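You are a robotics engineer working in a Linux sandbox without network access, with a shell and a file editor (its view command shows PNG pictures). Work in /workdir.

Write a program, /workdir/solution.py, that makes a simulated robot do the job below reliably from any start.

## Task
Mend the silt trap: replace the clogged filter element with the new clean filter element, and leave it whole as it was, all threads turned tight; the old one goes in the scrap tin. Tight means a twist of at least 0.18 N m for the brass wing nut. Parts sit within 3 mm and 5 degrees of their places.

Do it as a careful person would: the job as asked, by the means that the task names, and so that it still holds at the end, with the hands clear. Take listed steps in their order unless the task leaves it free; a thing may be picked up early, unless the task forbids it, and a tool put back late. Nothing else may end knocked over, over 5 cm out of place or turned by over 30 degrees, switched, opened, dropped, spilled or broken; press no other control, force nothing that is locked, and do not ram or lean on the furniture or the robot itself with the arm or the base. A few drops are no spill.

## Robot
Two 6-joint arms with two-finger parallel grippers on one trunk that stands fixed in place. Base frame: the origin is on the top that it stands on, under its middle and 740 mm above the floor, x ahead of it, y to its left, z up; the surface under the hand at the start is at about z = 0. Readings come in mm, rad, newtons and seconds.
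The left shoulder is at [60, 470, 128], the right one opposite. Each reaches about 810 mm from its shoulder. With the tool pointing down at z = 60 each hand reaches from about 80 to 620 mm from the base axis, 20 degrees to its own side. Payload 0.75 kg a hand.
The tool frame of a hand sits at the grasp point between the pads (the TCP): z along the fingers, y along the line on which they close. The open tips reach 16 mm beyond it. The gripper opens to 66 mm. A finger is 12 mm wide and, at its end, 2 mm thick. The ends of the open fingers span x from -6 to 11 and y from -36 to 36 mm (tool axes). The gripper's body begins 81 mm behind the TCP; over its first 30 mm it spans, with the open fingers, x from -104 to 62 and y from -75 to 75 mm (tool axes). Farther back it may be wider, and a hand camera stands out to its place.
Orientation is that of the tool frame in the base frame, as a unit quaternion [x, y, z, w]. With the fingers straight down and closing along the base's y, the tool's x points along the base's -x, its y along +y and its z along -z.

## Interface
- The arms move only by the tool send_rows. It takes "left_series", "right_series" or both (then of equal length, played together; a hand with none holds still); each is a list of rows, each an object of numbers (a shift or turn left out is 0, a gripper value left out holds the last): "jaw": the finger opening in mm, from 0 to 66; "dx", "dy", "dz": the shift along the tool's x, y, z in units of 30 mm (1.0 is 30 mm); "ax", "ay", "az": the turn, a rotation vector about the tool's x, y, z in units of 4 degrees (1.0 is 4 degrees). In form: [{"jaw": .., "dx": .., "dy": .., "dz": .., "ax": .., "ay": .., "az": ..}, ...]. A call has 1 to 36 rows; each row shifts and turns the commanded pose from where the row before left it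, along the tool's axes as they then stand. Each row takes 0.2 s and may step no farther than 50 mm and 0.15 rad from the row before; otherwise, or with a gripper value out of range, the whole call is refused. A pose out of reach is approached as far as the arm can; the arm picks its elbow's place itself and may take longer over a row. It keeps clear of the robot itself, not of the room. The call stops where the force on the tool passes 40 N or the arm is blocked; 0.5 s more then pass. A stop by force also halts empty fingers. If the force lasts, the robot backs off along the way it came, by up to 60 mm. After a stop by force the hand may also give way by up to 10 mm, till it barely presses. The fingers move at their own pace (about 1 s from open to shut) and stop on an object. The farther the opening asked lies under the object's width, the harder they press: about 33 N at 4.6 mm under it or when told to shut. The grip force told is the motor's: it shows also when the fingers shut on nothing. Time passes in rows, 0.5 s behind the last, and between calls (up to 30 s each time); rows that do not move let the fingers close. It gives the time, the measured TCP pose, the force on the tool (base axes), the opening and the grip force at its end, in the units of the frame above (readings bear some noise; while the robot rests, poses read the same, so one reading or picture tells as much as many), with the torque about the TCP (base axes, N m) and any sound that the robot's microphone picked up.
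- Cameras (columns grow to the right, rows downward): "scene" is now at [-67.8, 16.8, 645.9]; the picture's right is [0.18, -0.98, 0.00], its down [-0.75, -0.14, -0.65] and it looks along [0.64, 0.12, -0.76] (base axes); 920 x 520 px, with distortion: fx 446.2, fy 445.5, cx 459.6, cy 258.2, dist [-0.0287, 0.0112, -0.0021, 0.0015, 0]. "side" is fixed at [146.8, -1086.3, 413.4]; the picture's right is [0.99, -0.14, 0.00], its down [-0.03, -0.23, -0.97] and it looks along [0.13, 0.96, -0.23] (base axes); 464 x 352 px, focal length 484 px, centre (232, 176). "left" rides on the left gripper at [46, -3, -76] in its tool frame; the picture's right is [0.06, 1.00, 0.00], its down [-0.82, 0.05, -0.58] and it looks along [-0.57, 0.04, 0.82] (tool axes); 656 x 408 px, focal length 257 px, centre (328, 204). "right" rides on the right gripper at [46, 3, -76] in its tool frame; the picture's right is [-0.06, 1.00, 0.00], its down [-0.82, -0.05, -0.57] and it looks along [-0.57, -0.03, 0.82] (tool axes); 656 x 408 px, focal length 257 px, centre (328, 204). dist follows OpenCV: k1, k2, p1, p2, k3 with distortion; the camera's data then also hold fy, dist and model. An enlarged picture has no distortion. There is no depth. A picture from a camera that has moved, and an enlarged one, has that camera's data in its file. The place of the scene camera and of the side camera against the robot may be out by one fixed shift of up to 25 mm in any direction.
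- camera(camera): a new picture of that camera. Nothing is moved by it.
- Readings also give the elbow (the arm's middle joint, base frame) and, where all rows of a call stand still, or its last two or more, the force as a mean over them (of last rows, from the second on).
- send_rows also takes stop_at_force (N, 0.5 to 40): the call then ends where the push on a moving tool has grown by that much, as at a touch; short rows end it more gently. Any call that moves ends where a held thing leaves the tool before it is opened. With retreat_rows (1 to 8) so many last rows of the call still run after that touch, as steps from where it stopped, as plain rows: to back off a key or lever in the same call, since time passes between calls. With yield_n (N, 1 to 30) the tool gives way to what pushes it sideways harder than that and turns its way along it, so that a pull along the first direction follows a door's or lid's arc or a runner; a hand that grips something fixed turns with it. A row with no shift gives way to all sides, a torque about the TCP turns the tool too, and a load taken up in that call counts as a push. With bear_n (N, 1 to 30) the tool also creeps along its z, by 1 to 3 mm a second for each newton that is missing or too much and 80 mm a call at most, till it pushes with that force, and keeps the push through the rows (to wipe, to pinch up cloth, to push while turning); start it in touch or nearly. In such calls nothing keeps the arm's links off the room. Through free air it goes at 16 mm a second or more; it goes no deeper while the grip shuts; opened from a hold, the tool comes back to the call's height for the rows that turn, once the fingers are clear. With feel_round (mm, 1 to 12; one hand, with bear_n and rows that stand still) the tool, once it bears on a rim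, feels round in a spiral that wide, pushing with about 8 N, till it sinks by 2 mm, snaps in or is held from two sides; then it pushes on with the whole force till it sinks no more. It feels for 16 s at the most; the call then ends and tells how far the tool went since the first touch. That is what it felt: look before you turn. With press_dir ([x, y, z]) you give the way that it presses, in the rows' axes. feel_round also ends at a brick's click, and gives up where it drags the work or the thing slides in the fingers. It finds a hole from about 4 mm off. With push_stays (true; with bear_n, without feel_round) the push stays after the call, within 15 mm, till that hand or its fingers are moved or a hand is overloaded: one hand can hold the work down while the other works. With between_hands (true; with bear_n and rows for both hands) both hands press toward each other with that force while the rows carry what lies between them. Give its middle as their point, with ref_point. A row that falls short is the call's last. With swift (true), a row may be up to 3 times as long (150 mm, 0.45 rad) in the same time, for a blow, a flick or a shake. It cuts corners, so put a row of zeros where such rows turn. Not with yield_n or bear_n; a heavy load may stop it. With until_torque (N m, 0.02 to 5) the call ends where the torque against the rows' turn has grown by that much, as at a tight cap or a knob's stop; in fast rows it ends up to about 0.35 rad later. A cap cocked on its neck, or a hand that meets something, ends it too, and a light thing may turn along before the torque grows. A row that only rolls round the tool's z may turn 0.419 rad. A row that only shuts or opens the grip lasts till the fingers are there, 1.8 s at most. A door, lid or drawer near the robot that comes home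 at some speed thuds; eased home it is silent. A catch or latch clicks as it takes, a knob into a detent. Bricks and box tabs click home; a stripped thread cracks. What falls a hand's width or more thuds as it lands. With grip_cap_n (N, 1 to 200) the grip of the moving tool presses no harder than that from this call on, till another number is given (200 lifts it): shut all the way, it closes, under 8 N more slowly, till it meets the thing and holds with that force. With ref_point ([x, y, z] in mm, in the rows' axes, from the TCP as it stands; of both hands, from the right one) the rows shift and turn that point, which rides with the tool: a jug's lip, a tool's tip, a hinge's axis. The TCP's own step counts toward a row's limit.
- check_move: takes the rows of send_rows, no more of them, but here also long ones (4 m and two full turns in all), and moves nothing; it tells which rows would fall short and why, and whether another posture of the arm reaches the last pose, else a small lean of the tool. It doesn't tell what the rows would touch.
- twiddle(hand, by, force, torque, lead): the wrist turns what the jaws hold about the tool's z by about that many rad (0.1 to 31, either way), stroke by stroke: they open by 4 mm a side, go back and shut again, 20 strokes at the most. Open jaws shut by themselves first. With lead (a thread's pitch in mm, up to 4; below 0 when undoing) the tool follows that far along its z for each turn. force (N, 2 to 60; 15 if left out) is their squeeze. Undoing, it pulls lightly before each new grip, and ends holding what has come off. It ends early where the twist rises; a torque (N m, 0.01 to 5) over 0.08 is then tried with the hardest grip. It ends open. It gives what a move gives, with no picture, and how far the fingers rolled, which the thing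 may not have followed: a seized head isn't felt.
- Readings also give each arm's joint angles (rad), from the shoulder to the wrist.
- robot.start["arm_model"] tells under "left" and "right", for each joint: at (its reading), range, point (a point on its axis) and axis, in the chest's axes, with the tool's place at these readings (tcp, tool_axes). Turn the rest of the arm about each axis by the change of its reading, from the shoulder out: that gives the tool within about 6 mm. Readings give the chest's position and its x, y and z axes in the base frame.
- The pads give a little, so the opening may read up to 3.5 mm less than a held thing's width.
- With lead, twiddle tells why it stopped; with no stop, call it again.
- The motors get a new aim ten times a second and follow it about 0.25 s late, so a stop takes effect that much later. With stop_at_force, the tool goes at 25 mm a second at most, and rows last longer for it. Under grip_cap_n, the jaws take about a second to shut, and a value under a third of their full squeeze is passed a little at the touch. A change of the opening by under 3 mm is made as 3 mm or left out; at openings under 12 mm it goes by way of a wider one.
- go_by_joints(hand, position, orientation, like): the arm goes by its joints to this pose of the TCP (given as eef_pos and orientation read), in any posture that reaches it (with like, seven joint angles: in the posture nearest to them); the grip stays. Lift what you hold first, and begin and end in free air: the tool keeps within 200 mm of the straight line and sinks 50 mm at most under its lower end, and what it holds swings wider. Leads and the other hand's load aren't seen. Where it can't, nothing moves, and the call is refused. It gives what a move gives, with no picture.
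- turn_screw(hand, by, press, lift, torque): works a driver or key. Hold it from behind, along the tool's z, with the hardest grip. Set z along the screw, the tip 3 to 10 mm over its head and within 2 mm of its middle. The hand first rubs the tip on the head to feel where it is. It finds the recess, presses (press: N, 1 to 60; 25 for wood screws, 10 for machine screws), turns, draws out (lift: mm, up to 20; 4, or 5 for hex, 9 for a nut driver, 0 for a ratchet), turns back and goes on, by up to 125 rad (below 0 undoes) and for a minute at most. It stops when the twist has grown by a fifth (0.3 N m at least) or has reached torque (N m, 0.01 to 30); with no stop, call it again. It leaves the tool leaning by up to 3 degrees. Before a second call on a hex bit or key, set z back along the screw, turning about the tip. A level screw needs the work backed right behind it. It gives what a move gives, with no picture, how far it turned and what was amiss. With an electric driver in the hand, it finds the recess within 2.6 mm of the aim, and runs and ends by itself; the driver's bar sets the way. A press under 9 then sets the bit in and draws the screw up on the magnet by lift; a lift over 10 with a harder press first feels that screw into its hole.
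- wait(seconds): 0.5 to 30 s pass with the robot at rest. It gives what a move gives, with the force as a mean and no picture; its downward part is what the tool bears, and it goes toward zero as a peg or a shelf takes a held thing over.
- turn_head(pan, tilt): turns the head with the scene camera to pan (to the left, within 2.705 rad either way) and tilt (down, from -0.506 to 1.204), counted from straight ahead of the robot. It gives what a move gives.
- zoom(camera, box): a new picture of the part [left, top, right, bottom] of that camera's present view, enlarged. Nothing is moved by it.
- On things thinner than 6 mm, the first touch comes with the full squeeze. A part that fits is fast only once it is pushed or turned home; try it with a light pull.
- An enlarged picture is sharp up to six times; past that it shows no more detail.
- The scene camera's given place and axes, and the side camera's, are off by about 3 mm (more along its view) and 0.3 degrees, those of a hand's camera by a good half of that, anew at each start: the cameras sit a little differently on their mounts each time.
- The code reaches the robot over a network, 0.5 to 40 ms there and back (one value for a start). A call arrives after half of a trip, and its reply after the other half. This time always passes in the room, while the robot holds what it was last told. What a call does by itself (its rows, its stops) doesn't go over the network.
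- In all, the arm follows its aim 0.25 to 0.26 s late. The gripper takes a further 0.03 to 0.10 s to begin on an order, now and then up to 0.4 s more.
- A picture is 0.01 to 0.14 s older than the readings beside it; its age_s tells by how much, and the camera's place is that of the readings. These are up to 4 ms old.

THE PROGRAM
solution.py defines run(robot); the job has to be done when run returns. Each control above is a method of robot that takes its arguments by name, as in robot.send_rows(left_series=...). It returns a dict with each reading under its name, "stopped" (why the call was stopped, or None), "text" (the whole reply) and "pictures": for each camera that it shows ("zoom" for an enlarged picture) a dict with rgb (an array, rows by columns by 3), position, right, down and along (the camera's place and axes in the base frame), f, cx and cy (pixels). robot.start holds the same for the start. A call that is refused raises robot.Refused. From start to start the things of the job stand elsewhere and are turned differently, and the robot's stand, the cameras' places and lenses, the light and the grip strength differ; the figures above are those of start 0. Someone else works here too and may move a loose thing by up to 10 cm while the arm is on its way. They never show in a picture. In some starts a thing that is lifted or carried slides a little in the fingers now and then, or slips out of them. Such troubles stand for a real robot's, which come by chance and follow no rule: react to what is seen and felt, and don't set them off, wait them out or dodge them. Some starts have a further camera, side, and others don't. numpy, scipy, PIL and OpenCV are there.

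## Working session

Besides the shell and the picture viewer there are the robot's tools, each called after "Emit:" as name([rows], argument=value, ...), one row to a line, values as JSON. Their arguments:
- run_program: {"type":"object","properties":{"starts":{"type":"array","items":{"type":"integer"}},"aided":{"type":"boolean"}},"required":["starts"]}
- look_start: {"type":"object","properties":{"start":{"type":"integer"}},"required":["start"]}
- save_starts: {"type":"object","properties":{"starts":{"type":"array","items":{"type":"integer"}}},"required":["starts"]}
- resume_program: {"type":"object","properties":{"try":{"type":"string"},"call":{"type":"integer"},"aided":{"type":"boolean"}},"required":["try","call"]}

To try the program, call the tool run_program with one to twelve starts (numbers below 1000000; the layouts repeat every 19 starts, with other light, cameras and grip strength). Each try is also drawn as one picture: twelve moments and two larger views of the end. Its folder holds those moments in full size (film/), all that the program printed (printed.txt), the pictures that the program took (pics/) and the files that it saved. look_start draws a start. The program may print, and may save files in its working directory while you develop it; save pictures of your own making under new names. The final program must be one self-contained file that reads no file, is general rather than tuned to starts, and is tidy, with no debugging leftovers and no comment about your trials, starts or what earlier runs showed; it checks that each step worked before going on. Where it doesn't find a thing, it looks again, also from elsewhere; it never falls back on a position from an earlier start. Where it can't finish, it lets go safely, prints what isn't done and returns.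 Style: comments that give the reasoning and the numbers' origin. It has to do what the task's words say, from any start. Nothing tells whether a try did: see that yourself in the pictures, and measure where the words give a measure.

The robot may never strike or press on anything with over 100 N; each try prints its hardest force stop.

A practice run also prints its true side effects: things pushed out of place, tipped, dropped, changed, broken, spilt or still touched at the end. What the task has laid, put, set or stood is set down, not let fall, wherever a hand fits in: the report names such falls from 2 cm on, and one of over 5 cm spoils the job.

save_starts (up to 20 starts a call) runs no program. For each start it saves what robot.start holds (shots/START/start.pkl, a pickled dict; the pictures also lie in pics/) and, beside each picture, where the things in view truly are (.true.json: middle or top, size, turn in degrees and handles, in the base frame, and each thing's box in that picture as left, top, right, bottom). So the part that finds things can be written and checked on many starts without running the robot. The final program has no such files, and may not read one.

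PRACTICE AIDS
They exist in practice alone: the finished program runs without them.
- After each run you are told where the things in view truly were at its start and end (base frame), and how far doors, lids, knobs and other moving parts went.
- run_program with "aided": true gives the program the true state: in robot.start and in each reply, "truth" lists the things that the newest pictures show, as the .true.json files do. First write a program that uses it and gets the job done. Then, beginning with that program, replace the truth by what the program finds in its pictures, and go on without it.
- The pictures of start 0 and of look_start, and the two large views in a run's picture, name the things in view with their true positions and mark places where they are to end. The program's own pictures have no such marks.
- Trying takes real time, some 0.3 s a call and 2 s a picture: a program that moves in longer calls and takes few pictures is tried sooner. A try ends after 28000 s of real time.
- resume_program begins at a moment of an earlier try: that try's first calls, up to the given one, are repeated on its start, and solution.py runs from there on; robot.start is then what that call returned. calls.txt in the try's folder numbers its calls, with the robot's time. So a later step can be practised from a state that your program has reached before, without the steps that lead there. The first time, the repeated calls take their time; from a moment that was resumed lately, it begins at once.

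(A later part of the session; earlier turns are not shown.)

```bash
cd /workdir && ls runs | tail -12; grep -v "^      go" runs/020_start2/printed.txt | cut -c1-210 | awk '/take_off bowl/{f=1} f' | head -80
```

```text
014_start0
015_start0
016_start0
017_start0
018_start0
019_start0
020_start1
020_start2
020_start3
020_start4
020_start5
020_start6
[187 t=356] take_off bowl
[187 t=356] pick right bowl [ 3.  0. 78.]/1
[188 t=358] cross right [284. -71. 182.]/0 1
  fit 039 [193 t=367] right bowl f445 0.80 mid [281.5 -72.   89.9] up [0.001, -0.002, 1.0] yaw -0.5 moved [ 0.1 -0.7 -0.1] 0.2s | err [-3.5 -2.  -0.1] tyaw -90.0 ttilt 0
   [199 t=378] STOP/TEXT stopped in row 8 (right hand): the held thing left the tool; the commanded pose is now the measured one ['stopped in row 8 (right hand): the held thing left the tool; the commanded pose
Looking again: the right arm stopped: stopped in row 8 (right hand): the held thing left the tool; the commanded pose is now the measured one.
[199 t=378] free_hands
[203 t=384] find bowl
[203 t=384] cross right [ 290. -447.  250.]/-0
  fit 040 [208 t=392] scene bowl f2069 0.42 mid [318.5 -79.1  38.2] up [-0.999, 0.037, 0.0] yaw 177.9 moved [-33.5   0.9 -11.8] 1.7s | err [ 32.5  -9.1 -51.8] tyaw -91.0 ttilt 0
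  fit 041 [209 t=392] scene bowl f2320 0.34 mid [ 595.  -170.7   29.2] up [-0.066, -0.998, 0.0] yaw -93.8 moved [ 39.  -26.7 -11.8] 1.5s | err [ 309.  -100.7  -60.8] tyaw -91.0 ttilt 0
  fit 042 [210 t=392] scene bowl f2037 0.21 mid [ 374.5 -159.5   38.2] up [-0.339, -0.941, -0.0] yaw -109.8 moved [ 42.5 -23.5 -11.8] 1.6s | err [ 88.5 -89.5 -51.8] tyaw -91.0 ttilt 0
  fit 043 [211 t=392] scene bowl f2127 0.19 mid [394.6 -95.3  38.2] up [-0.97, 0.245, -0.0] yaw 165.8 moved [  2.6  28.7 -11.8] 2.1s | err [108.6 -25.3 -51.8] tyaw -91.0 ttilt 0
  fit 044 [212 t=392] scene bowl f2008 0.47 mid [284.6 -29.4  38.2] up [0.002, -1.0, 0.0] yaw -89.9 moved [-27.4   6.6 -11.8] 1.0s | err [ -1.4  40.6 -51.8] tyaw -91.0 ttilt 0
[212 t=392] take_off bowl
Done: take off the bowl.
[212 t=392] take_off pressure disc
[212 t=392] pick right pressure disc [ 3.  0. 19.]/1
[213 t=401] cross right [284. -71. 181.]/0 1
  fit 045 [217 t=409] right pressure disc f531 0.28 mid [260.2 -70.4 113.4] up [-0.0, 0.0, 1.0] yaw -0.5 moved [-21.2   0.9   0.2] 0.2s | err [-24.8  -0.4  -0.6] tyaw -90.0 ttilt 0
Looking again: the pressure disc is not where it was.
[217 t=409] free_hands
[221 t=414] find pressure disc
[221 t=414] cross right [ 290. -447.  250.]/-0
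  fit 046 [226 t=422] scene pressure disc f2317 0.24 mid [ 260.1 -276.2   26.4] up [-0.965, -0.263, -0.0] yaw -164.8 moved [-23.9  31.8  11.1] 1.0s
  fit 047 [227 t=422] scene pressure disc f2326 0.19 mid [ 260.6 -242.3   26.4] up [-0.992, 0.124, 0.0] yaw 172.9 moved [-27.4 -18.3  11.2] 1.2s
  fit 048 [228 t=422] scene pressure disc f2326 0.23 mid [ 359.4 -207.8   26.4] up [-0.156, -0.988, -0.0] yaw -99.0 moved [ 3.4 16.2 11.2] 1.1s
  fit 049 [229 t=422] scene pressure disc f2322 0.16 mid [ 366.5 -305.5   26.4] up [-0.99, 0.142, 0.0] yaw 171.9 moved [10.5  2.5 11.2] 1.1s
  fit 050 [230 t=422] scene pressure disc f2320 0.16 mid [ 363.4 -308.    26.4] up [-0.608, 0.794, 0.0] yaw 127.5 moved [ 43.4 -32.   11.2] 1.2s
  fit 051 [233 t=429] scene pressure disc f2280 0.20 mid [ 384.2 -201.5   26.4] up [-0.488, -0.873, -0.0] yaw -119.2 moved [24.2 18.5 11.2] 0.9s
  fit 052 [234 t=429] scene pressure disc f2263 0.20 mid [ 260.9 -304.3   26.4] up [-0.757, -0.654, -0.0] yaw -139.2 moved [-19.1  15.7  11.1] 0.9s
  fit 053 [235 t=429] scene pressure disc f2267 0.21 mid [ 260.6 -239.8   26.4] up [-0.98, -0.201, -0.0] yaw -168.4 moved [-27.4 -19.8  11.1] 1.0s
  fit 054 [236 t=429] scene pressure disc f2269 0.17 mid [ 366.2 -304.2   26.4] up [-0.97, 0.243, 0.0] yaw 165.9 moved [ 2.2 15.8 11.1] 0.8s
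  fit 055 [237 t=429] scene pressure disc f2263 0.19 mid [ 257.4 -272.2   26.4] up [-0.985, -0.173, -0.0] yaw -170.0 moved [-18.6  -0.2  11.1] 0.9s
  fit 056 [240 t=436] scene pressure disc f2329 0.11 mid [ 282.7 -307.5   26.4] up [-0.995, -0.095, -0.0] yaw -174.6 moved [-1.3 -3.5 11.1] 1.0s
  fit 057 [241 t=436] scene pressure disc f2326 0.17 mid [ 261.8 -221.1   26.4] up [-0.999, -0.054, 0.0] yaw -176.9 moved [-26.2   2.9  11.1] 1.2s
  fit 058 [242 t=436] scene pressure disc f2324 0.22 mid [ 356.6 -208.8   26.4] up [-0.196, -0.981, -0.0] yaw -101.3 moved [ 0.6 15.2 11.1] 1.1s | err [  71.6 -138.8  -87.6] tyaw -90.0 ttilt 0
  fit 059 [243 t=436] scene pressure disc f2329 0.20 mid [ 365.8 -306.5   26.4] up [-0.987, 0.159, 0.0] yaw 170.9 moved [13.8 -2.5 11.2] 1.0s
  fit 060 [244 t=436] scene pressure disc f2326 0.16 mid [ 264.2 -274.    26.4] up [-0.994, -0.106, -0.0] yaw -173.9 moved [-51.8  -6.   11.1] 1.1s
Giving up: the pressure disc is not to be found. Not done: take off the pressure disc; put the clogged element in the tin; fit the clean element; fit the pressure disc; fit the bowl; fit the wing nut; tighten t
[244 t=436] free_hands
END t=446 calls 248 fits 60
```

View /workdir/runs/020_start2/film.png

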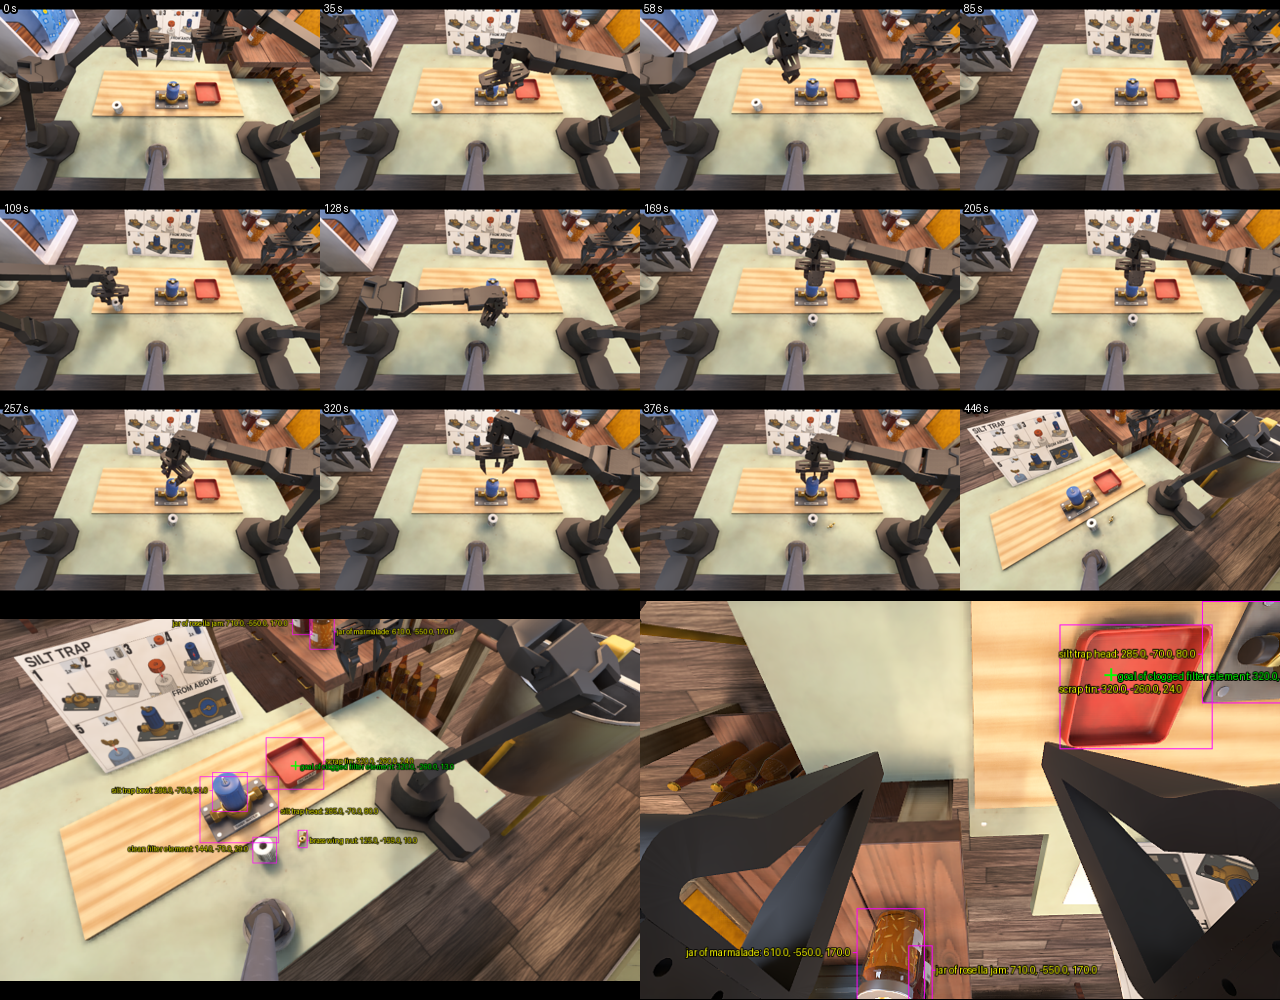

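```bash
cd /workdir && cut -c1-250 runs/020_start2/printed.txt | awk '/take_off bowl/{f=1} f' | head -14; ls runs/020_start2 | grep -v fit; sed -n 193,202p runs/020_start2/calls.txt | cut -c1-250; echo; grep -n "Looking\|STOP" runs/020_start[1456]/printed.txt | cut -c1-250
```

```text
[187 t=356] take_off bowl
[187 t=356] pick right bowl [ 3.  0. 78.]/1
[188 t=358] cross right [284. -71. 182.]/0 1
      go r [ 122. -158.  212.] trims 0 miss [-0.2  1.4 -3.7] [-0.5 -0.1 -0. ] F [-0.2, 1.0, -2.4] w 65.7
      go r [284. -71. 212.] trims 0 miss [ 0.1 -1.3 -0.7] [-0.1 -0.1  0.1] F [-3.0, -4.1, -3.6] w 65.7
      go r [284. -71. 182.] trims 0 miss [ 0.4 -0.2 -1.1] [-0.1 -0.1 -0.1] F [5.0, 8.3, 4.8] w 65.7
  fit 039 [193 t=367] right bowl f445 0.80 mid [281.5 -72.   89.9] up [0.001, -0.002, 1.0] yaw -0.5 moved [ 0.1 -0.7 -0.1] 0.2s | err [-3.5 -2.  -0.1] tyaw -90.0 ttilt 0
      go r [284. -72. 127.] trims 3 miss [ 0.3  0.2 -0.4] [ 0.1  0.1 -0. ] F [2.9, 4.6, 0.4] w 65.7
      go r [285. -72. 140.] trims 1 miss [-0.   0.3 -1.6] [-0.2  0.1 -0.1] F [1.9, 2.9, -0.4] w 57.2
   [199 t=378] STOP/TEXT stopped in row 8 (right hand): the held thing left the tool; the commanded pose is now the measured one ['stopped in row 8 (right hand): the held thing left the tool; the commanded pose is now the measured one']
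Looking again: the right arm stopped: stopped in row 8 (right hand): the held thing left the tool; the commanded pose is now the measured one.
[199 t=378] free_hands
      go r [285. -72. 217.] trims 0 miss [ 0.3 -0.2  0.6] [-0.  -0.1 -0. ] F [-5.3, -8.8, -6.6] w 65.9
      go l [287. 446. 250.] trims 0 miss [-0.5 -0.8 -1.3] [-0.3  0.2 -0. ] F [8.2, -2.4, 6.1] w 65.9
calls.txt
film
film.png
pics
printed.txt
solution.py
193 366.8 s zoom
194 370.0 s send_rows
195 371.1 s send_rows
196 372.6 s send_rows
197 374.5 s send_rows
198 375.7 s send_rows
199 378.3 s send_rows
200 379.8 s send_rows
201 382.2 s send_rows
202 382.9 s send_rows

runs/020_start1/printed.txt:345:   [556 t=972] STOP/TEXT stopped in row 27 (left hand): the torque grew by the amount asked; the commanded pose is now the measured one ['stopped in row 27 (left hand): the torque grew by the amount asked; the commande
runs/020_start4/printed.txt:338:   [525 t=925] STOP/TEXT stopped in row 19 (right hand): the torque grew by the amount asked; the commanded pose is now the measured one ['stopped in row 19 (right hand): the torque grew by the amount asked; the comman
runs/020_start5/printed.txt:359:   [546 t=964] STOP/TEXT stopped in row 27 (right hand): the torque grew by the amount asked; the commanded pose is now the measured one ['stopped in row 27 (right hand): the torque grew by the amount asked; the comman
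runs/020_start6/printed.txt:61:   [47 t=111] STOP/TEXT stopped in row 6 (left hand): the held thing left the tool; the commanded pose is now the measured one ['stopped in row 6 (left hand): the held thing left the tool; the commanded pose is now the 
runs/020_start6/printed.txt:62:Looking again: the left arm stopped: stopped in row 6 (left hand): the held thing left the tool; the commanded pose is now the measured one.
runs/020_start6/printed.txt:388:   [595 t=1026] STOP/TEXT stopped in row 20 (right hand): the torque grew by the amount asked; the commanded pose is now the measured one ['stopped in row 20 (right hand): the torque grew by the amount asked; the comma
```

```bash
cd /workdir && grep -v "^      \(go\|roll\)" runs/020_start6/printed.txt | cut -c1-200 | awk '/take_off bowl/{f=1} f' | head -120
```

```text
[239 t=440] take_off bowl
[239 t=440] pick right bowl [ 3. -0. 78.]/-1
[240 t=442] cross right [287. -65. 182.]/-0 1
  fit 043 [245 t=450] right bowl f450 0.75 mid [286.4 -67.2  88.7] up [0.0, -0.001, 1.0] yaw 0.5 moved [ 1.6 -2.4 -1.3] 0.2s | err [ 1.4  2.8 -1.3] tyaw -90.0 ttilt 0
[252 t=464] set_down right [ 140. -240.    0.]/1
[252 t=464] cross right [ 143. -240.  108.]/-0 1
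  fit 044 [257 t=474] right bowl f412 0.80 mid [ 140.4 -238.9   71.8] up [-0.017, -0.007, 1.0] yaw 0.8 moved [-0.3  0.3 -0.2] 0.2s | err [ 1.4  3.1 -0.2] tyaw -90.0 ttilt 0
[261 t=480] let_go right
  fit 045 [264 t=483] right bowl f545 0.79 mid [ 140.4 -238.1   41. ] up [-0.004, -0.004, 1.0] yaw 0.4 moved [0.1 0.3 0.4] 0.1s | err [1.4 2.9 0. ] tyaw -90.0 ttilt 0
Done: take off the bowl.
[264 t=483] take_off pressure disc
[264 t=483] pick right pressure disc [ 3. -0. 19.]/-1
[265 t=484] cross right [287. -65. 181.]/-0 1
  fit 046 [270 t=493] right pressure disc f529 0.65 mid [285.7 -67.1 113.2] up [-0.0, -0.0, 1.0] yaw 0.7 moved [ 1.  -2.2 -0. ] 0.2s | err [ 0.7  2.9 -0.8] tyaw -90.0 ttilt 0
[279 t=508] set_down right [ 420. -110.    9.]/1
[279 t=508] cross right [ 423. -110.   56.]/-0 1
  fit 047 [284 t=516] right pressure disc f601 0.79 mid [ 421.1 -108.4   47.4] up [-0.002, -0.01, 1.0] yaw 0.8 moved [-0.2 -0.1 -0.8] 0.3s | err [ 1.1  2.6 -1.6] tyaw -90.0 ttilt 1
[289 t=523] let_go right
  fit 048 [292 t=527] right pressure disc f780 0.79 mid [ 421.3 -108.9   14. ] up [-0.001, -0.005, 1.0] yaw 0.7 moved [0.4 0.3 0.1] 0.1s | err [ 1.3  2.1 -2. ] tyaw -90.0 ttilt 0
Done: take off the pressure disc.
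[292 t=527] scrap clogged element
[292 t=527] pick right clogged element [ 3. -0. 54.]/-1
[293 t=528] cross right [287. -65. 158.]/-0 1
  fit 049 [298 t=536] right clogged element f470 0.75 mid [286.1 -67.1  76.2] up [-0.002, -0.001, 1.0] yaw 1.6 moved [ 1.4 -2.3 -1.8] 0.1s | err [ 1.1  2.9 -1.8] tyaw -90.0 ttilt 0
  fit 050 [301 t=538] right clogged element f710 0.77 mid [286.3 -67.2  76.2] up [-0.001, -0.001, 1.0] yaw 0.7 moved [ 0.2 -0.  -0.1] 0.1s | err [ 1.3  2.8 -1.8] tyaw -90.0 ttilt 0
[310 t=556] cross right [ 283. -255.  167.]/0 0
  fit 051 [314 t=562] right scrap tin f421 0.73 mid [ 320.9 -257.    26.1] up [-0.001, 0.0, 1.0] yaw 0.7 moved [ 1.  -2.4  1.8] 0.3s | err [0.9 3.  2.1] tyaw -90.0 ttilt 0
[314 t=562] set_down right [ 321. -257.   13.]/1
[314 t=562] cross right [ 324. -257.   97.]/1 1
  fit 052 [318 t=567] right clogged element f468 0.70 mid [ 321.1 -257.6   71.4] up [-0.006, 0.004, 1.0] yaw 1.7 moved [-0.3 -0.6 -0.5] 0.3s | err [ 2.1  2.4 -1.6] tyaw -89.0 ttilt 0
[322 t=574] let_go right
  fit 053 [325 t=577] right clogged element f646 0.76 mid [ 321.6 -256.5   40.8] up [0.001, -0.002, 1.0] yaw 1.6 moved [0.2 0.1 0. ] 0.1s | err [ 2.6  2.5 -1.2] tyaw -89.0 ttilt 0
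Done: put the clogged element in the tin.
[325 t=577] put_on clean element
[325 t=577] pick right clean element [-1.  2. 54.]/120
[326 t=578] cross right [132. -53. 106.]/-0 1
  fit 054 [331 t=586] right clean element f471 0.69 mid [125.3 -52.7  27.3] up [-0.001, -0.0, 1.0] yaw -120.2 moved [-3.5  0.4  0.4] 0.2s | err [ 0.3  2.3 -1.7] tyaw -106.0 ttilt 0
  fit 055 [334 t=589] right clean element f708 0.69 mid [125.4 -52.5  27.5] up [-0.001, -0.001, 1.0] yaw -120.2 moved [0.1 0.2 0.2] 0.1s | err [ 0.4  2.5 -1.5] tyaw -106.0 ttilt 0
[343 t=603] cross right [287. -65. 216.]/-0 0
  fit 056 [350 t=614] right clean element f387 0.69 mid [284.2 -64.4 187.6] up [-0.003, -0.004, 1.0] yaw -120.0 moved [-0.7 -0.1  0. ] 0.3s | err [ 1.2  2.6 -1.4] tyaw -106.0 ttilt 0
  fit 057 [350 t=614] right trap f387 0.99 mid [287.1 -66.7  74.5] up [-0.002, 0.001, 1.0] yaw 0.7 moved [ 2.3 -1.9 -1. ] 0.0s | err [ 2.1  3.3 -5.5] tyaw -90.0 ttilt 0
  fit 058 [352 t=615] right clean element f390 0.69 mid [286.7 -66.1 186.1] up [-0.005, 0.002, 1.0] yaw -120.0 moved [ 0. -0. -0.] 0.2s | err [ 0.7  2.9 -1.9] tyaw -106.0 ttilt 0
  fit 059 [352 t=615] right trap f390 0.99 mid [286.8 -66.9  74.3] up [-0.002, 0.001, 1.0] yaw 0.7 moved [ 2.  -2.  -1.2] 0.0s | err [ 1.8  3.1 -5.7] tyaw -90.0 ttilt 0
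  fit 060 [358 t=625] right clean element f389 0.71 mid [286.4 -66.6  96.3] up [-0.002, -0.001, 1.0] yaw -120.3 moved [-0.1  0.   0.1] 0.3s | err [ 0.4  2.4 -1.7] tyaw -107.0 ttilt 0
  fit 061 [358 t=625] right trap f389 0.98 mid [286.  -67.2  74.4] up [-0.001, 0.001, 1.0] yaw 0.7 moved [ 1.2 -2.4 -1.1] 0.0s | err [ 1.   2.8 -5.6] tyaw -90.0 ttilt 0
[367 t=638] let_go right
  fit 062 [370 t=641] right clean element f646 0.76 mid [285.7 -67.9  76.3] up [-0.002, 0.001, 1.0] yaw -120.1 moved [ 0.3  0.4 -0.1] 0.1s | err [ 0.7  3.1 -1.7] tyaw -106.0 ttilt 0
Done: fit the clean element.
[370 t=641] put_on pressure disc
[370 t=641] pick right pressure disc [ 3. -0. 19.]/-1
[371 t=642] cross right [ 424. -109.   81.]/-0 1
  fit 063 [376 t=650] right pressure disc f539 0.79 mid [ 421.5 -108.9   14.3] up [0.0, 0.0, 1.0] yaw 0.7 moved [ 0.1 -0.   0.3] 0.2s | err [ 1.5  2.1 -1.7] tyaw -90.0 ttilt 0
[383 t=662] cross right [288. -65. 182.]/-0 0
  fit 064 [388 t=670] right pressure disc f435 0.75 mid [285.  -64.7 164.4] up [-0.002, -0.004, 1.0] yaw 0.8 moved [ 0.  -0.2 -0.8] 0.2s | err [ 1.   2.3 -1.6] tyaw -90.0 ttilt 0
  fit 065 [388 t=670] right trap f435 0.98 mid [286.4 -67.1  74.2] up [-0.002, 0.001, 1.0] yaw 0.7 moved [ 1.7 -2.3 -1.3] 0.0s | err [ 1.4  2.9 -5.8] tyaw -90.0 ttilt 0
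  fit 066 [393 t=675] right pressure disc f437 0.74 mid [285.6 -67.5 162.8] up [-0.0, 0.004, 1.0] yaw 1.1 moved [-0.  -0.   0.1] 0.2s | err [ 0.6  2.5 -1.2] tyaw -90.0 ttilt 0
  fit 067 [393 t=675] right trap f437 0.99 mid [286.4 -67.2  74.4] up [-0.002, 0.001, 1.0] yaw 0.7 moved [ 1.6 -2.3 -1.1] 0.0s | err [ 1.4  2.8 -5.6] tyaw -90.0 ttilt 0
[401 t=688] let_go right
  fit 068 [404 t=692] right pressure disc f782 0.71 mid [286.6 -66.9 112.1] up [-0.004, -0.002, 1.0] yaw 0.9 moved [ 0.5 -0.1  0.2] 0.1s | err [ 0.6  2.1 -1.9] tyaw -90.0 ttilt 0
Done: fit the pressure disc.
[404 t=692] put_on bowl
[404 t=692] pick right bowl [ 3. -0. 78.]/-1
[405 t=693] cross right [ 143. -238.  133.]/-0 1
  fit 069 [410 t=701] right bowl f451 0.78 mid [ 140.5 -237.9   40.8] up [-0.004, -0.0, 1.0] yaw 0.8 moved [ 0.   0.2 -0.2] 0.2s | err [ 1.5  3.1 -0.2] tyaw -90.0 ttilt 0
[419 t=715] cross right [288. -65. 241.]/0 0
  fit 070 [427 t=728] right bowl f381 0.82 mid [283.9 -65.1 200.1] up [0.0, -0.003, 1.0] yaw 0.7 moved [-0.5  0.   0.2] 0.3s | err [ 0.9  2.9 -1.9] tyaw -90.0 ttilt 0
  fit 071 [427 t=728] right trap f381 0.96 mid [286.9 -66.7  74.1] up [-0.002, 0.001, 1.0] yaw 0.7 moved [ 2.1 -1.9 -1.4] 0.0s | err [ 1.9  3.3 -5.9] tyaw -90.0 ttilt 0
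  fit 072 [431 t=732] right bowl f381 0.84 mid [286.5 -66.3 197.9] up [0.006, -0.005, 1.0] yaw 0.7 moved [-0. -0. -0.] 0.3s | err [ 1.5  2.7 -2.1] tyaw -90.0 ttilt 1
  fit 073 [431 t=732] right trap f381 0.96 mid [287.  -66.8  74. ] up [-0.002, 0.002, 1.0] yaw 0.7 moved [ 2.2 -2.  -1.5] 0.0s | err [ 2.   3.2 -6. ] tyaw -90.0 ttilt 0
  fit 074 [437 t=740] right bowl f382 0.83 mid [286.8 -66.4 167.3] up [-0.003, 0.001, 1.0] yaw 0.7 moved [0. 0. 0.] 0.3s | err [ 0.8  2.6 -1.7] tyaw -90.0 ttilt 0
  fit 075 [437 t=740] right trap f382 0.95 mid [286.5 -66.8  74.1] up [-0.001, 0.002, 1.0] yaw 0.7 moved [ 1.8 -2.  -1.4] 0.0s | err [ 1.5  3.2 -5.9] tyaw -90.0 ttilt 0
  fit 076 [444 t=750] right bowl f381 0.80 mid [285.7 -66.3 119.7] up [0.005, 0.003, 1.0] yaw 0.7 moved [-0.  0.  0.] 0.3s | err [ 0.7  2.7 -1.3] tyaw -90.0 ttilt 1
  fit 077 [444 t=750] right trap f381 0.96 mid [286.3 -67.   74.1] up [-0.001, 0.001, 1.0] yaw 0.7 moved [ 1.6 -2.2 -1.4] 0.0s | err [ 1.3  3.  -5.9] tyaw -90.0 ttilt 0
[448 t=757] let_go right
  fit 078 [451 t=761] right bowl f550 0.81 mid [287.  -66.2  88.7] up [-0.001, -0.002, 1.0] yaw 0.8 moved [0.2 0.1 0.3] 0.1s | err [ 1.   2.8 -1.3] tyaw -90.0 ttilt 0
Done: fit the bowl.
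[451 t=761] put_on wing nut
[451 t=761] pick right wing nut [ 3.  0. 20.]/-0
[452 t=762] cross right [ 142. -146.   73.]/30 1
  fit 079 [457 t=770] right wing nut f734 0.84 mid [ 139.9 -147.6    8.3] up [0.0, 0.0, 1.0] yaw 30.2 moved [-0.  -0.1 -0.1] 3.8s | err [ 0.9  3.4 -1.7] tyaw 120.0 ttilt 0
[466 t=788] cross right [287. -65. 181.]/0 0
  fit 080 [472 t=798] right wing nut f468 0.82 mid [284.5 -65.1 169.1] up [-0.001, 0.001, 1.0] yaw -0.1 moved [-0.3 -0.1  0.1] 0.3s | err [ 1.5  2.9 -1.9] tyaw 89.0 ttilt 0
  fit 081 [472 t=798] right trap f468 0.97 mid [286.9 -66.4  74.2] up [-0.002, -0.0, 1.0] yaw 0.7 moved [ 2.2 -1.6 -1.3] 0.0s | err [ 1.9  3.6 -5.8] tyaw -90.0 ttilt 0
  fit 082 [476 t=802] right wing nut f469 0.85 mid [287.  -66.6 167.4] up [0.0, -0.002, 1.0] yaw -0.0 moved [-0.  -0.   0.1] 0.3s | err [ 1.   2.4 -2.6] tyaw 89.0 ttilt 0
  fit 083 [476 t=802] right trap f469 0.98 mid [286.4 -67.2  74.3] up [-0.002, 0.001, 1.0] yaw 0.7 moved [ 1.7 -2.3 -1.2] 0.0s | err [ 1.4  2.8 -5.7] tyaw -90.0 ttilt 0
[482 t=811] let_go right
  fit 084 [485 t=814] right wing nut f1102 0.82 mid [286.5 -67.  144.8] up [-0.003, 0.002, 1.0] yaw 0.1 moved [0.1 0.3 0. ] 1.0s | err [ 1.5  3.  -2.2] tyaw 89.0 ttilt 0
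Done: fit the wing nut.
[485 t=814] tighten wing nut
[486 t=816] cross right [286. -67. 189.]/-0 2
  fit 085 [491 t=821] right wing nut f993 0.84 mid [286.4 -67.1 144.9] up [0.0, 0.0, 1.0] yaw 0.1 moved [-0.  -0.1  0.1] 5.2s | err [ 1.4  2.9 -2.1] tyaw 89.0 ttilt 0
  fit 086 [496 t=833] right wing nut f905 0.80 mid [286.3 -67.1 145.1] up [0.001, -0.0, 1.0] yaw 0.1 moved [-0.1  0.   0.2] 0.6s | err [ 1.3  2.9 -1.9] tyaw 89.0 ttilt 0
  fit 087 [503 t=843] right wing nut f710 0.88 mid [285.8 -68.3 144.6] up [0.001, -0.001, 1.0] yaw 83.9 moved [-0.6 -1.2 -0.5] 1.1s | err [ 0.8  1.7 -2.4] tyaw -7.0 ttilt 0
  fit 088 [511 t=858] right wing nut f711 0.86 mid [285.9 -67.9 144.2] up [0.001, -0.001, 1.0] yaw 88.2 moved [ 0.1  0.3 -0.3] 1.1s | err [ 0.9  2.1 -1.8] tyaw 178.0 ttilt 0
  fit 089 [519 t=874] right wing nut f711 0.86 mid [285.9 -67.9 144. ] up [0.001, -0.001, 1.0] yaw 87.9 moved [-0.   0.  -0.3] 1.0s | err [ 0.9  2.1 -2. ] tyaw -3.0 ttilt 0
  fit 090 [528 t=891] right wing nut f707 0.86 mid [285.7 -67.9 143.3] up [0.001, -0.001, 1.0] yaw 87.3 moved [-0.2  0.  -0.7] 1.1s | err [ 0.7  2.1 -1.7] tyaw 177.0 ttilt 0
  fit 091 [535 t=905] right wing nut f707 0.85 mid [285.7 -68.2 142.8] up [0.001, -0.001, 1.0] yaw 88.5 moved [ 0.1 -0.3 -0.5] 1.1s | err [ 0.7  1.8 -2.2] tyaw -2.0 ttilt 0
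  fit 092 [543 t=921] right wing nut f718 0.87 mid [285.8 -68.2 142.4] up [0.001, -0.001, 1.0] yaw 88.5 moved [ 0.1 -0.1 -0.4] 1.1s | err [ 0.8  1.8 -1.6] tyaw 178.0 ttilt 0
  fit 093 [552 t=938] right wing nut f715 0.85 mid [285.9 -68.2 141.6] up [0.001, -0.0, 1.0] yaw 88.0 moved [ 0.1  0.  -0.8] 1.1s | err [ 0.9  1.8 -2.4] tyaw -3.0 ttilt 0
  fit 094 [559 t=952] right wing nut f727 0.84 mid [285.6 -68.1 141.3] up [0.0, -0.0, 1.0] yaw 88.4 moved [-0.3  0.1 -0.4] 1.3s | err [ 0.6  1.9 -1.7] tyaw 178.0 ttilt 0
  fit 095 [566 t=967] right wing nut f722 0.85 mid [285.9 -68.  140.8] up [0.001, -0.001, 1.0] yaw 88.5 moved [ 0.3  0.1 -0.4] 1.2s | err [ 0.9  2.  -2.2] tyaw -2.0 ttilt 0
  fit 096 [573 t=981] right wing nut f728 0.84 mid [285.8 -68.  140.2] up [0.001, -0.0, 1.0] yaw 87.1 moved [-0.2  0.1 -0.6] 1.2s | err [ 0.8  2.  -1.8] tyaw 177.0 ttilt 0
  fit 097 [582 t=998] right wing nut f732 0.84 mid [285.7 -68.  139.7] up [0.001, -0.0, 1.0] yaw 88.8 moved [-0.1 -0.1 -0.5] 1.1s | err [ 0.7  2.  -2.3] tyaw -2.0 ttilt 0
  fit 098 [589 t=1013] right wing nut f729 0.85 mid [285.8 -68.  139.2] up [0.0, -0.001, 1.0] yaw 87.9 moved [ 0.1  0.  -0.5] 1.2s | err [ 0.8  2.  -1.8] tyaw 177.0 ttilt 0
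   [595 t=1026] STOP/TEXT stopped in row 20 (right hand): the torque grew by the amount asked; the commanded pose is now the measured one ['stopped in row 20 (right hand): the torque grew by the amoun
  fit 099 [607 t=1038] right wing nut f703 0.84 mid [286.6 -66.5 139. ] up [0.001, 0.0, 1.0] yaw -30.0 moved [ 0.9  1.5 -0.2] 1.1s | err [ 1.6  3.5 -2. ] tyaw 59.0 ttilt 0
Done: tighten the wing nut.
[608 t=1041] cross right [ 290. -446.  250.]/-0
Done: take the hands away.
END t=1048 calls 610 fits 99
```

```bash
cd /workdir && sed -n 45,100p runs/020_start6/printed.txt | cut -c1-220; echo ------; sed -n 38,120p runs/020_start3/printed.txt | cut -c1-220
```

```text
[27 t=72] cross left [290. 447. 250.]/-0
      go l [184. -22. 240.] trims 0 miss [-0.3  0.6 -1. ] [0.3 0.1 0. ] F [1.6, -11.8, 5.8] w 65.9
      go l [290. 447. 250.] trims 0 miss [-1.4 -0.6  2.8] [ 0.2 -0.2  0.2] F [-4.3, -1.0, -4.5] w 65.9
  fit 014 [30 t=82] scene board f423 0.96 mid [339.7 -44.6  -1.8] up [0.004, -0.0, 1.0] yaw 0.1 moved [55.  20.2 -1.8] 3.4s
[30 t=82] find scrap tin
  fit 015 [33 t=87] scene scrap tin f1607 0.67 mid [ 319.8 -254.6   24.3] up [-0.001, 0.0, 1.0] yaw 0.1 moved [-0.2  9.4  0.3] 1.2s | err [-0.2  5.4  0.3] tyaw -90.0 ttilt 0
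[33 t=87] find clean element
  fit 016 [36 t=89] scene clean element f2097 0.80 mid [192.5 206.9  38. ] up [0.0, -0.001, 1.0] yaw 0.0 moved [-3.5 -5.1 -0. ] 1.6s | err [-0.5  4.9 -0. ] tyaw -170.0 ttilt 0
Done: find the trap, the tin and the clean element.
[36 t=89] pick left clean element [ 3. -0. 54.]/-0
[37 t=92] cross left [195. 207. 118.]/-0 1
      go l [195. 207. 254.] trims 0 miss [ 1.1  1.4 -0.2] [-0.2  0.1  0.1] F [-3.7, 7.1, -8.4] w 65.9
      go l [195. 207. 118.] trims 0 miss [ 0.9 -1.9  2.8] [-0.3 -0.2  0. ] F [2.9, -5.2, 2.6] w 65.9
  fit 017 [41 t=99] left clean element f469 0.76 mid [193.6 203.5  37.1] up [-0.002, -0.0, 1.0] yaw -0.1 moved [ 1.1 -3.5 -0.9] 0.2s | err [ 0.6  1.5 -0.9] tyaw -170.0 ttilt 0
      go l [196. 203.  62.] trims 3 miss [-0.3  0.4  0. ] [ 0.1 -0.2  0. ] F [-0.1, 0.9, -0.4] w 65.9
      go l [196. 204.  76.] trims 1 miss [ 0.3  0.2 -0.6] [ 0.1  0.1 -0.1] F [1.7, -5.5, -1.9] w 41.0
   [47 t=111] STOP/TEXT stopped in row 6 (left hand): the held thing left the tool; the commanded pose is now the measured one ['stopped in row 6 (left hand): the held thing left the tool; the commanded pose is now the m
Looking again: the left arm stopped: stopped in row 6 (left hand): the held thing left the tool; the commanded pose is now the measured one.
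[47 t=111] free_hands
      go r [ 290. -447.  251.] trims 0 miss [ 0.1 -0.   0. ] [-0. -0. -0.] F [-0.7, -0.9, -0.7] w 65.9
      go l [196. 205. 131.] trims 0 miss [-0.5  1.  -1.2] [0.3 0.3 0.1] F [-2.1, 2.1, -3.7] w 65.9
[51 t=116] find clean element
[51 t=116] cross left [290. 447. 250.]/-0
      go l [196. 206. 250.] trims 0 miss [ 0.7 -0.2 -0.7] [ 0.2  0.1 -0.1] F [-2.0, 3.0, -4.8] w 65.9
      go l [290. 447. 250.] trims 0 miss [-2.5 -1.   0.7] [-0.   0.2  0.1] F [-0.9, -0.5, -1.1] w 65.9
  fit 018 [56 t=124] scene clean element f1981 0.74 mid [150.7 206.7  21.6] up [-1.0, -0.002, 0.0] yaw -179.9 moved [18.7 10.7 -7.4] 1.4s | err [-0.3  4.7 -0.4] tyaw -90.0 ttilt 90
[56 t=124] pick left clean element [-6.  0. 29.]/180
[57 t=127] cross left [151. 207.  82.]/0 1
      go l [151. 207. 251.] trims 0 miss [ 1.6 -0.1 -0.4] [ 0.2 -0.   0.1] F [0.0, 0.9, -2.8] w 65.9
      go l [151. 207.  82.] trims 0 miss [ 0.9 -2.   1.1] [-0.1  0.1  0.3] F [0.8, -4.9, 1.5] w 65.9
  fit 019 [61 t=135] left clean element f419 0.72 mid [152.  203.   21.1] up [-1.0, -0.011, 0.002] yaw -179.4 moved [ 1.3 -3.7 -0.5] 1.3s | err [ 1.   1.  -0.9] tyaw -90.0 ttilt 90
      go l [152. 203.  27.] trims 3 miss [ 0.3 -0.1 -0.1] [-0.1 -0.1  0. ] F [0.3, 2.8, -2.2] w 65.9
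      go l [152. 203.  41.] trims 1 miss [-0.7  1.3 -1.7] [ 0.5  0.3 -0. ] F [0.9, -0.7, -0.7] w 40.7
      go l [152. 203.  57.] trims 1 miss [-0.4 -0.3 -0.4] [ 0.  -0.2  0.3] F [1.4, -4.4, -0.3] w 40.7
[67 t=147] set_down left [269. 100.  30.]/-180
[67 t=147] cross left [240. 100.  66.]/0 1
      go l [152. 203.  66.] trims 0 miss [-0.3  0.5 -0.3] [-0.   0.1 -0.1] F [1.3, -2.5, -1.7] w 40.7
      go l [240. 100.  66.] trims 0 miss [-0.   1.   0.7] [-0.3  0.1 -0.1] F [-4.3, 9.0, -4.2] w 40.7
  fit 020 [71 t=152] left clean element f370 0.67 mid [239.7 100.4  59.4] up [-1.0, 0.002, 0.007] yaw 179.9 moved [ 0.  -0.  -0.6] 0.3s | err [ 1.7  1.4 -0.6] tyaw -92.0 ttilt 90
      go l [240. 100.  47.] trims 1 miss [ 1.5 -0.1 -0.1] [ 0.1 -0.1  0.1] F [1.4, -0.9, -0.3] w 40.7
      go l [240. 100.  35.] trims 2 miss [ 0.8 -0.7  1. ] [-0.1  0.1 -0.2] F [0.1, 1.3, -1.7] w 40.7
[76 t=159] let_go left
      go l [241. 100.  91.] trims 0 miss [-0.4  0.5 -1.5] [-0.  -0.  -0.3] F [2.9, -4.7, -1.4] w 65.9
  fit 021 [79 t=163] left clean element f514 0.73 mid [240.8  99.3  29.5] up [-1.0, 0.002, 0.003] yaw 179.9 moved [-0.   0.1 -0. ] 0.3s | err [ 1.8  2.3 -0.5] tyaw -91.0 ttilt 90
[79 t=163] pick left clean element [-6. -0. 34.]/180
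[80 t=164] cross left [193.  99.  70.]/-0 1
      go l [193.  99.  89.] trims 0 miss [-0.6 -0.2 -0.1] [-0.2  0.5  0.1] F [0.4, -4.8, -0.5] w 65.9
      go l [193.  99.  70.] trims 0 miss [-0.3  0.4  1.2] [-0.3  0.3  0.2] F [0.4, -0.2, -1.9] w 65.9
  fit 022 [84 t=170] left clean element f545 0.77 mid [240.8 100.2  28.6] up [-1.0, 0.004, 0.001] yaw 179.8 moved [-0.   0.9 -0.9] 2.6s | err [ 1.8  3.2 -1.4] tyaw -91.0 ttilt 90
      go l [235. 100.  34.] trims 3 miss [-0.1 -0.2 -0.8] [-0.2 -0.1  0.3] F [0.4, -2.7, -0.1] w 65.9
      go l [235. 100.  47.] trims 1 miss [-0.5  1.7 -1.8] [ 0.3 -0.1  0.1] F [1.6, 1.5, -2.3] w 40.7
      go l [235. 100.  63.] trims 1 miss [ 0.1  0.5 -0.1] [-0.1 -0.4  0.4] F [0.5, 2.5, -1.9] w 40.7
[93 t=186] set_down left [130. -50.   0.]/-120
[93 t=186] cross left [133. -46.  65.]/60 1
      go l [235. 101.  80.] trims 0 miss [-0.3  1.9 -1.9] [ 0.3  0.1 -0.1] F [-0.9, 3.3, -3.9] w 40.7
      go l [133. -46.  80.] trims 0 miss [1.4 1.4 1.8] [-0.2 -0.6 -0.3] F [0.5, -0.6, -1.3] w 40.7
------
  fit 011 [24 t=66] right trap f257 0.98 mid [273.1  36.6  88.1] up [0.05, -0.024, 0.998] yaw 1.1 moved [ 4.7 -1.9 -1.9] 2.0s | err [-11.9   6.6   8.1] tyaw -90.0 ttilt 0
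[24 t=66] cross right [308. -69. 215.]/110 0
      go r [308. -69. 216.] trims 0 miss [-0.3  0.1 -0.2] [-0.3 -0.1  0.2] F [5.0, 7.1, 4.0] w 65.9
      go r [308. -69. 215.] trims 0 miss [ 0.6  0.2 -1.3] [-0.1  0.1 -0. ] F [4.1, 4.7, 1.4] w 65.9
  fit 012 [27 t=75] right fingers f257 1.00 mid [308.4 -70.2 215.1] up [-0.001, 0.0, -1.0] yaw 110.3 moved [-1.3 -1.4  1.3] 0.1s
  fit 013 [27 t=75] right trap f257 0.90 mid [274.3  34.   97.7] up [0.04, -0.039, 0.998] yaw 1.0 moved [ 5.7 -4.7  7.7] 1.7s | err [-10.7   4.   17.7] tyaw -90.0 ttilt 0
   offsets [ 0.38  0.34 -0.21 -3.09  0.64  1.27] mount [-0.88 -1.72  1.35] trap [289.11  26.97   0.  ] -0.16611462690116177
[27 t=75] cross right [ 290. -446.  250.]/-0
      go r [315. -74. 250.] trims 0 miss [ 0.1 -0.7  0.2] [ 0.  -0.1  0. ] F [3.7, 5.8, 5.1] w 65.9
      go r [ 290. -446.  250.] trims 0 miss [-0.5  0.  -0.9] [-0.2 -0.  -0.1] F [-1.7, 1.4, -3.7] w 65.9
  fit 014 [30 t=83] scene board f416 0.98 mid [343.9  46.9  -1.3] up [-0.002, 0.002, 1.0] yaw 0.3 moved [54.8 19.9 -1.3] 3.2s
[30 t=83] find scrap tin
  fit 015 [33 t=87] scene scrap tin f1630 0.74 mid [ 325.2 -163.6   24.2] up [-0.003, -0.0, 1.0] yaw 0.4 moved [1.2 8.4 0.2] 1.4s | err [ 5.2 -3.6  0.2] tyaw -90.0 ttilt 0
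[33 t=87] find clean element
  fit 016 [36 t=90] scene clean element f1980 0.74 mid [135.9  63.2  21.6] up [-0.986, 0.167, -0.0] yaw 170.4 moved [19.9  3.2 -7.4] 2.1s | err [ 3.9 -3.8 -0.4] tyaw 80.0 ttilt 90
Done: find the trap, the tin and the clean element.
[36 t=90] pick left clean element [-6.  0. 29.]/180
[37 t=94] cross left [136.  63.  82.]/-10 1
      go l [136.  63. 253.] trims 0 miss [-0.2  0.6  0.3] [0.  0.4 0.1] F [-1.1, 3.3, -3.1] w 65.9
      go l [136.  63.  82.] trims 0 miss [ 0.7 -0.9 -0.2] [-0.2  0.   0.1] F [0.9, -1.9, -0.6] w 65.9
  fit 017 [41 t=103] left clean element f413 0.77 mid [136.3  64.6  21.1] up [-0.985, 0.173, 0.002] yaw 170.1 moved [ 0.4  1.4 -0.5] 1.2s | err [ 4.3 -2.4 -0.9] tyaw 80.0 ttilt 90
      go l [136.  65.  27.] trims 3 miss [-0.1  0.1 -0.9] [-0.   0.  -0.2] F [0.6, -3.1, -0.5] w 65.9
      go l [136.  65.  40.] trims 1 miss [ 0.2  0.4 -0.2] [ 0.3  0.  -0.1] F [0.6, 0.1, -1.0] w 41.4
      go l [136.  65.  56.] trims 1 miss [ 0.2 -0.8 -0.2] [-0.2 -0.   0. ] F [0.9, -1.5, -2.0] w 41.4
[48 t=116] set_down left [269. 190.  30.]/-180
[48 t=116] cross left [240. 190.  65.]/-0 1
      go l [136.  64.  95.] trims 0 miss [-0.6  0.2 -0.2] [ 0.1  0.1 -0.1] F [-1.3, 2.8, -3.8] w 41.4
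      go l [240. 190.  95.] trims 0 miss [-1.  -0.8  0.2] [ 0.1 -0.1  0.1] F [-0.9, -0.4, -3.1] w 41.4
      go l [240. 190.  65.] trims 0 miss [-0.6 -1.   0.7] [-0.1 -0.1 -0. ] F [0.5, -0.5, -0.5] w 41.4
  fit 018 [53 t=123] left clean element f376 0.68 mid [239.9 191.   60.9] up [-1.0, 0.002, 0.001] yaw 179.9 moved [ 0.3  0.2 -0.3] 0.3s | err [ 4.9 -2.  -0.1] tyaw 85.0 ttilt 90
      go l [239. 190.  46.] trims 1 miss [0.8 0.4 0.2] [ 0.   0.1 -0. ] F [-0.4, -0.8, -2.1] w 41.4
      go l [239. 190.  34.] trims 2 miss [1.1 0.7 0.8] [ 0.1 -0.  -0.1] F [-0.5, 1.0, -1.3] w 41.1
[58 t=130] let_go left
      go l [240. 191.  89.] trims 0 miss [-0.2  1.  -1. ] [ 0. -0.  0.] F [0.8, 0.5, -2.2] w 65.9
  fit 019 [61 t=134] left clean element f520 0.79 mid [241.  189.1  30.2] up [-1.0, 0.002, 0.001] yaw 179.9 moved [-0.1 -1.6  0.9] 0.3s | err [ 5.  -1.9 -0.8] tyaw 90.0 ttilt 90
[61 t=134] pick left clean element [-6. -0. 34.]/180
[62 t=135] cross left [193. 189.  71.]/-0 1
      go l [240. 192. 104.] trims 0 miss [-0.2  0.5 -0.3] [0.1 0.1 0. ] F [-4.0, 5.0, -4.1] w 65.9
      go l [193. 189. 104.] trims 0 miss [-0.8 -2.  -0.5] [-0.6  0.5  0.4] F [-0.3, -6.7, 0.8] w 65.9
      go l [193. 189.  71.] trims 0 miss [-1.1 -1.9  0.7] [-0.5  0.4  0.2] F [-1.1, -5.3, 1.2] w 65.9
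  fit 020 [67 t=143] left clean element f536 0.76 mid [239.8 189.3  30.1] up [-1.0, 0.001, 0.002] yaw 179.9 moved [-1.2  0.2 -0.1] 2.1s | err [ 3.8 -1.7 -0.9] tyaw 90.0 ttilt 90
      go l [234. 189.  36.] trims 3 miss [-0.2  0.1 -0.2] [-0.2 -0.2  0.1] F [1.1, -1.2, -0.5] w 65.9
      go l [234. 190.  49.] trims 1 miss [ 0.2  0.8 -0.7] [ 0.2 -0.1  0.1] F [0.4, 0.4, -1.1] w 41.8
      go l [234. 190.  65.] trims 1 miss [-0.   0.3 -0.3] [-0.  -0.1 -0.1] F [0.8, -0.5, -2.3] w 41.8
[75 t=158] set_down left [140.  30.   0.]/-60
[75 t=158] cross left [137.  35.  65.]/120 1
Looking again: the left arm has no clear way.
[75 t=158] free_hands
      go l [234. 190. 105.] trims 0 miss [0.3 0.  1. ] [-0.2  0.1  0.2] F [0.8, -0.3, -2.4] w 65.9
      go r [ 290. -447.  251.] trims 0 miss [-0.4  0.   0.2] [0.  0.1 0. ] F [-1.6, 0.6, -4.2] w 65.9
[79 t=163] find clean element
[79 t=163] cross left [290. 446. 250.]/-0
      go l [235. 190. 250.] trims 0 miss [0.1 0.2 0.8] [0.1 0.1 0.1] F [-1.7, -1.9, -1.2] w 65.9
      go l [290. 446. 250.] trims 0 miss [-1.9  1.1  0.9] [ 0.5 -0.2  0.3] F [-4.6, 0.7, -5.3] w 65.9
  fit 021 [84 t=171] scene clean element f2169 0.73 mid [239.3 162.9  30.5] up [-1.0, -0.0, 0.0] yaw -180.0 moved [19.3  6.9 -7.5] 2.0s | err [ 3.3 -3.1  0.5] tyaw 90.0 ttilt 90
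[84 t=171] pick left clean element [-6. -0. 34.]/180
[85 t=174] cross left [192. 163.  71.]/0 1
      go l [192. 163. 251.] trims 0 miss [0.6 1.4 2.1] [-0.2  0.4  0.4] F [0.6, -3.7, 2.5] w 65.9
      go l [192. 163.  71.] trims 0 miss [-0.4 -0.8  0.8] [ 0.  -0.1 -0.2] F [-0.1, -0.7, 0.5] w 65.9
  fit 022 [89 t=183] left clean element f531 0.77 mid [239.7 164.9  29.4] up [-1.0, 0.009, 0.002] yaw 179.5 moved [ 0.4  2.  -1. ] 2.1s | err [ 3.7 -1.1 -0.6] tyaw 90.0 ttilt 90
      go l [234. 165.  35.] trims 3 miss [-0.  -0.2 -0.3] [ 0.2 -0.2 -0.1] F [0.5, 3.2, -0.7] w 65.9
      go l [234. 165.  49.] trims 1 miss [ 0.   0.5 -0.6] [-0.  -0.1  0. ] F [0.4, 1.8, -2.0] w 40.7
      go l [234. 165.  65.] trims 1 miss [ 0.3  0.1 -0.5] [0.1 0.1 0.1] F [0.5, 1.3, -2.7] w 40.7
[95 t=196] set_down left [140.  30.   0.]/-60
[95 t=196] cross left [137.  34.  65.]/120 1
Looking again: the left arm has no clear way.
[95 t=196] free_hands
      go l [235. 164. 105.] trims 0 miss [0.8 0.  0.2] [-0.  -0.   0.2] F [0.0, -5.0, -1.3] w 65.9
      go r [ 289. -447.  253.] trims 0 miss [-0. -0. -0.] [ 0.  0. -0.] F [-0.7, 1.1, -1.5] w 65.9
[99 t=202] find clean element
[99 t=202] cross left [290. 446. 250.]/-0
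      go l [235. 165. 250.] trims 0 miss [0.  0.2 0.8] [0.  0.  0.1] F [-1.7, -0.3, 0.0] w 65.9
      go l [290. 446. 250.] trims 0 miss [-1.2  1.2 -0.8] [0.9 0.2 0.3] F [1.0, -0.4, -2.4] w 65.9
  fit 023 [104 t=210] scene clean element f2169 0.75 mid [240.5 162.7  30.5] up [-1.0, -0.014, 0.0] yaw -179.2 moved [20.5  6.7 -7.5] 1.8s | err [ 3.5 -3.3 -0.5] tyaw 90.0 ttilt 90
[104 t=210] pick left clean element [-6. -0. 34.]/180
[105 t=212] cross left [193. 162.  72.]/1 1
      go l [193. 162. 250.] trims 0 miss [ 0.5 -0.2  0.9] [-0.   0.3  0.2] F [0.5, -0.3, -0.1] w 65.9
      go l [193. 162.  72.] trims 0 miss [-0.6 -2.   0.7] [-0.1  0.2 -0.1] F [-1.1, -2.2, 0.5] w 65.9
  fit 024 [109 t=221] left clean element f536 0.78 mid [240.6 164.5  30.1] up [-1.0, -0.003, 0.002] yaw -179.8 moved [ 0.   1.7 -0.4] 2.2s | err [ 3.6 -1.5 -0.9] tyaw 90.0 ttilt 90
      go l [235. 164.  36.] trims 3 miss [-0.3 -0.3  0.2] [-0.4 -0.4  0.1] F [0.5, 4.5, -0.2] w 65.9
      go l [235. 165.  50.] trims 1 miss [-0.7  0.8 -1.4] [ 0.4  0.3 -0.2] F [0.5, 0.2, -2.5] w 40.7
      go l [235. 165.  66.] trims 1 miss [ 0.2  0.4 -0.5] [ 0.3 -0.1  0.2] F [-0.5, 0.3, -1.7] w 40.7
[117 t=236] set_down left [140.  30.   0.]/-60
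```

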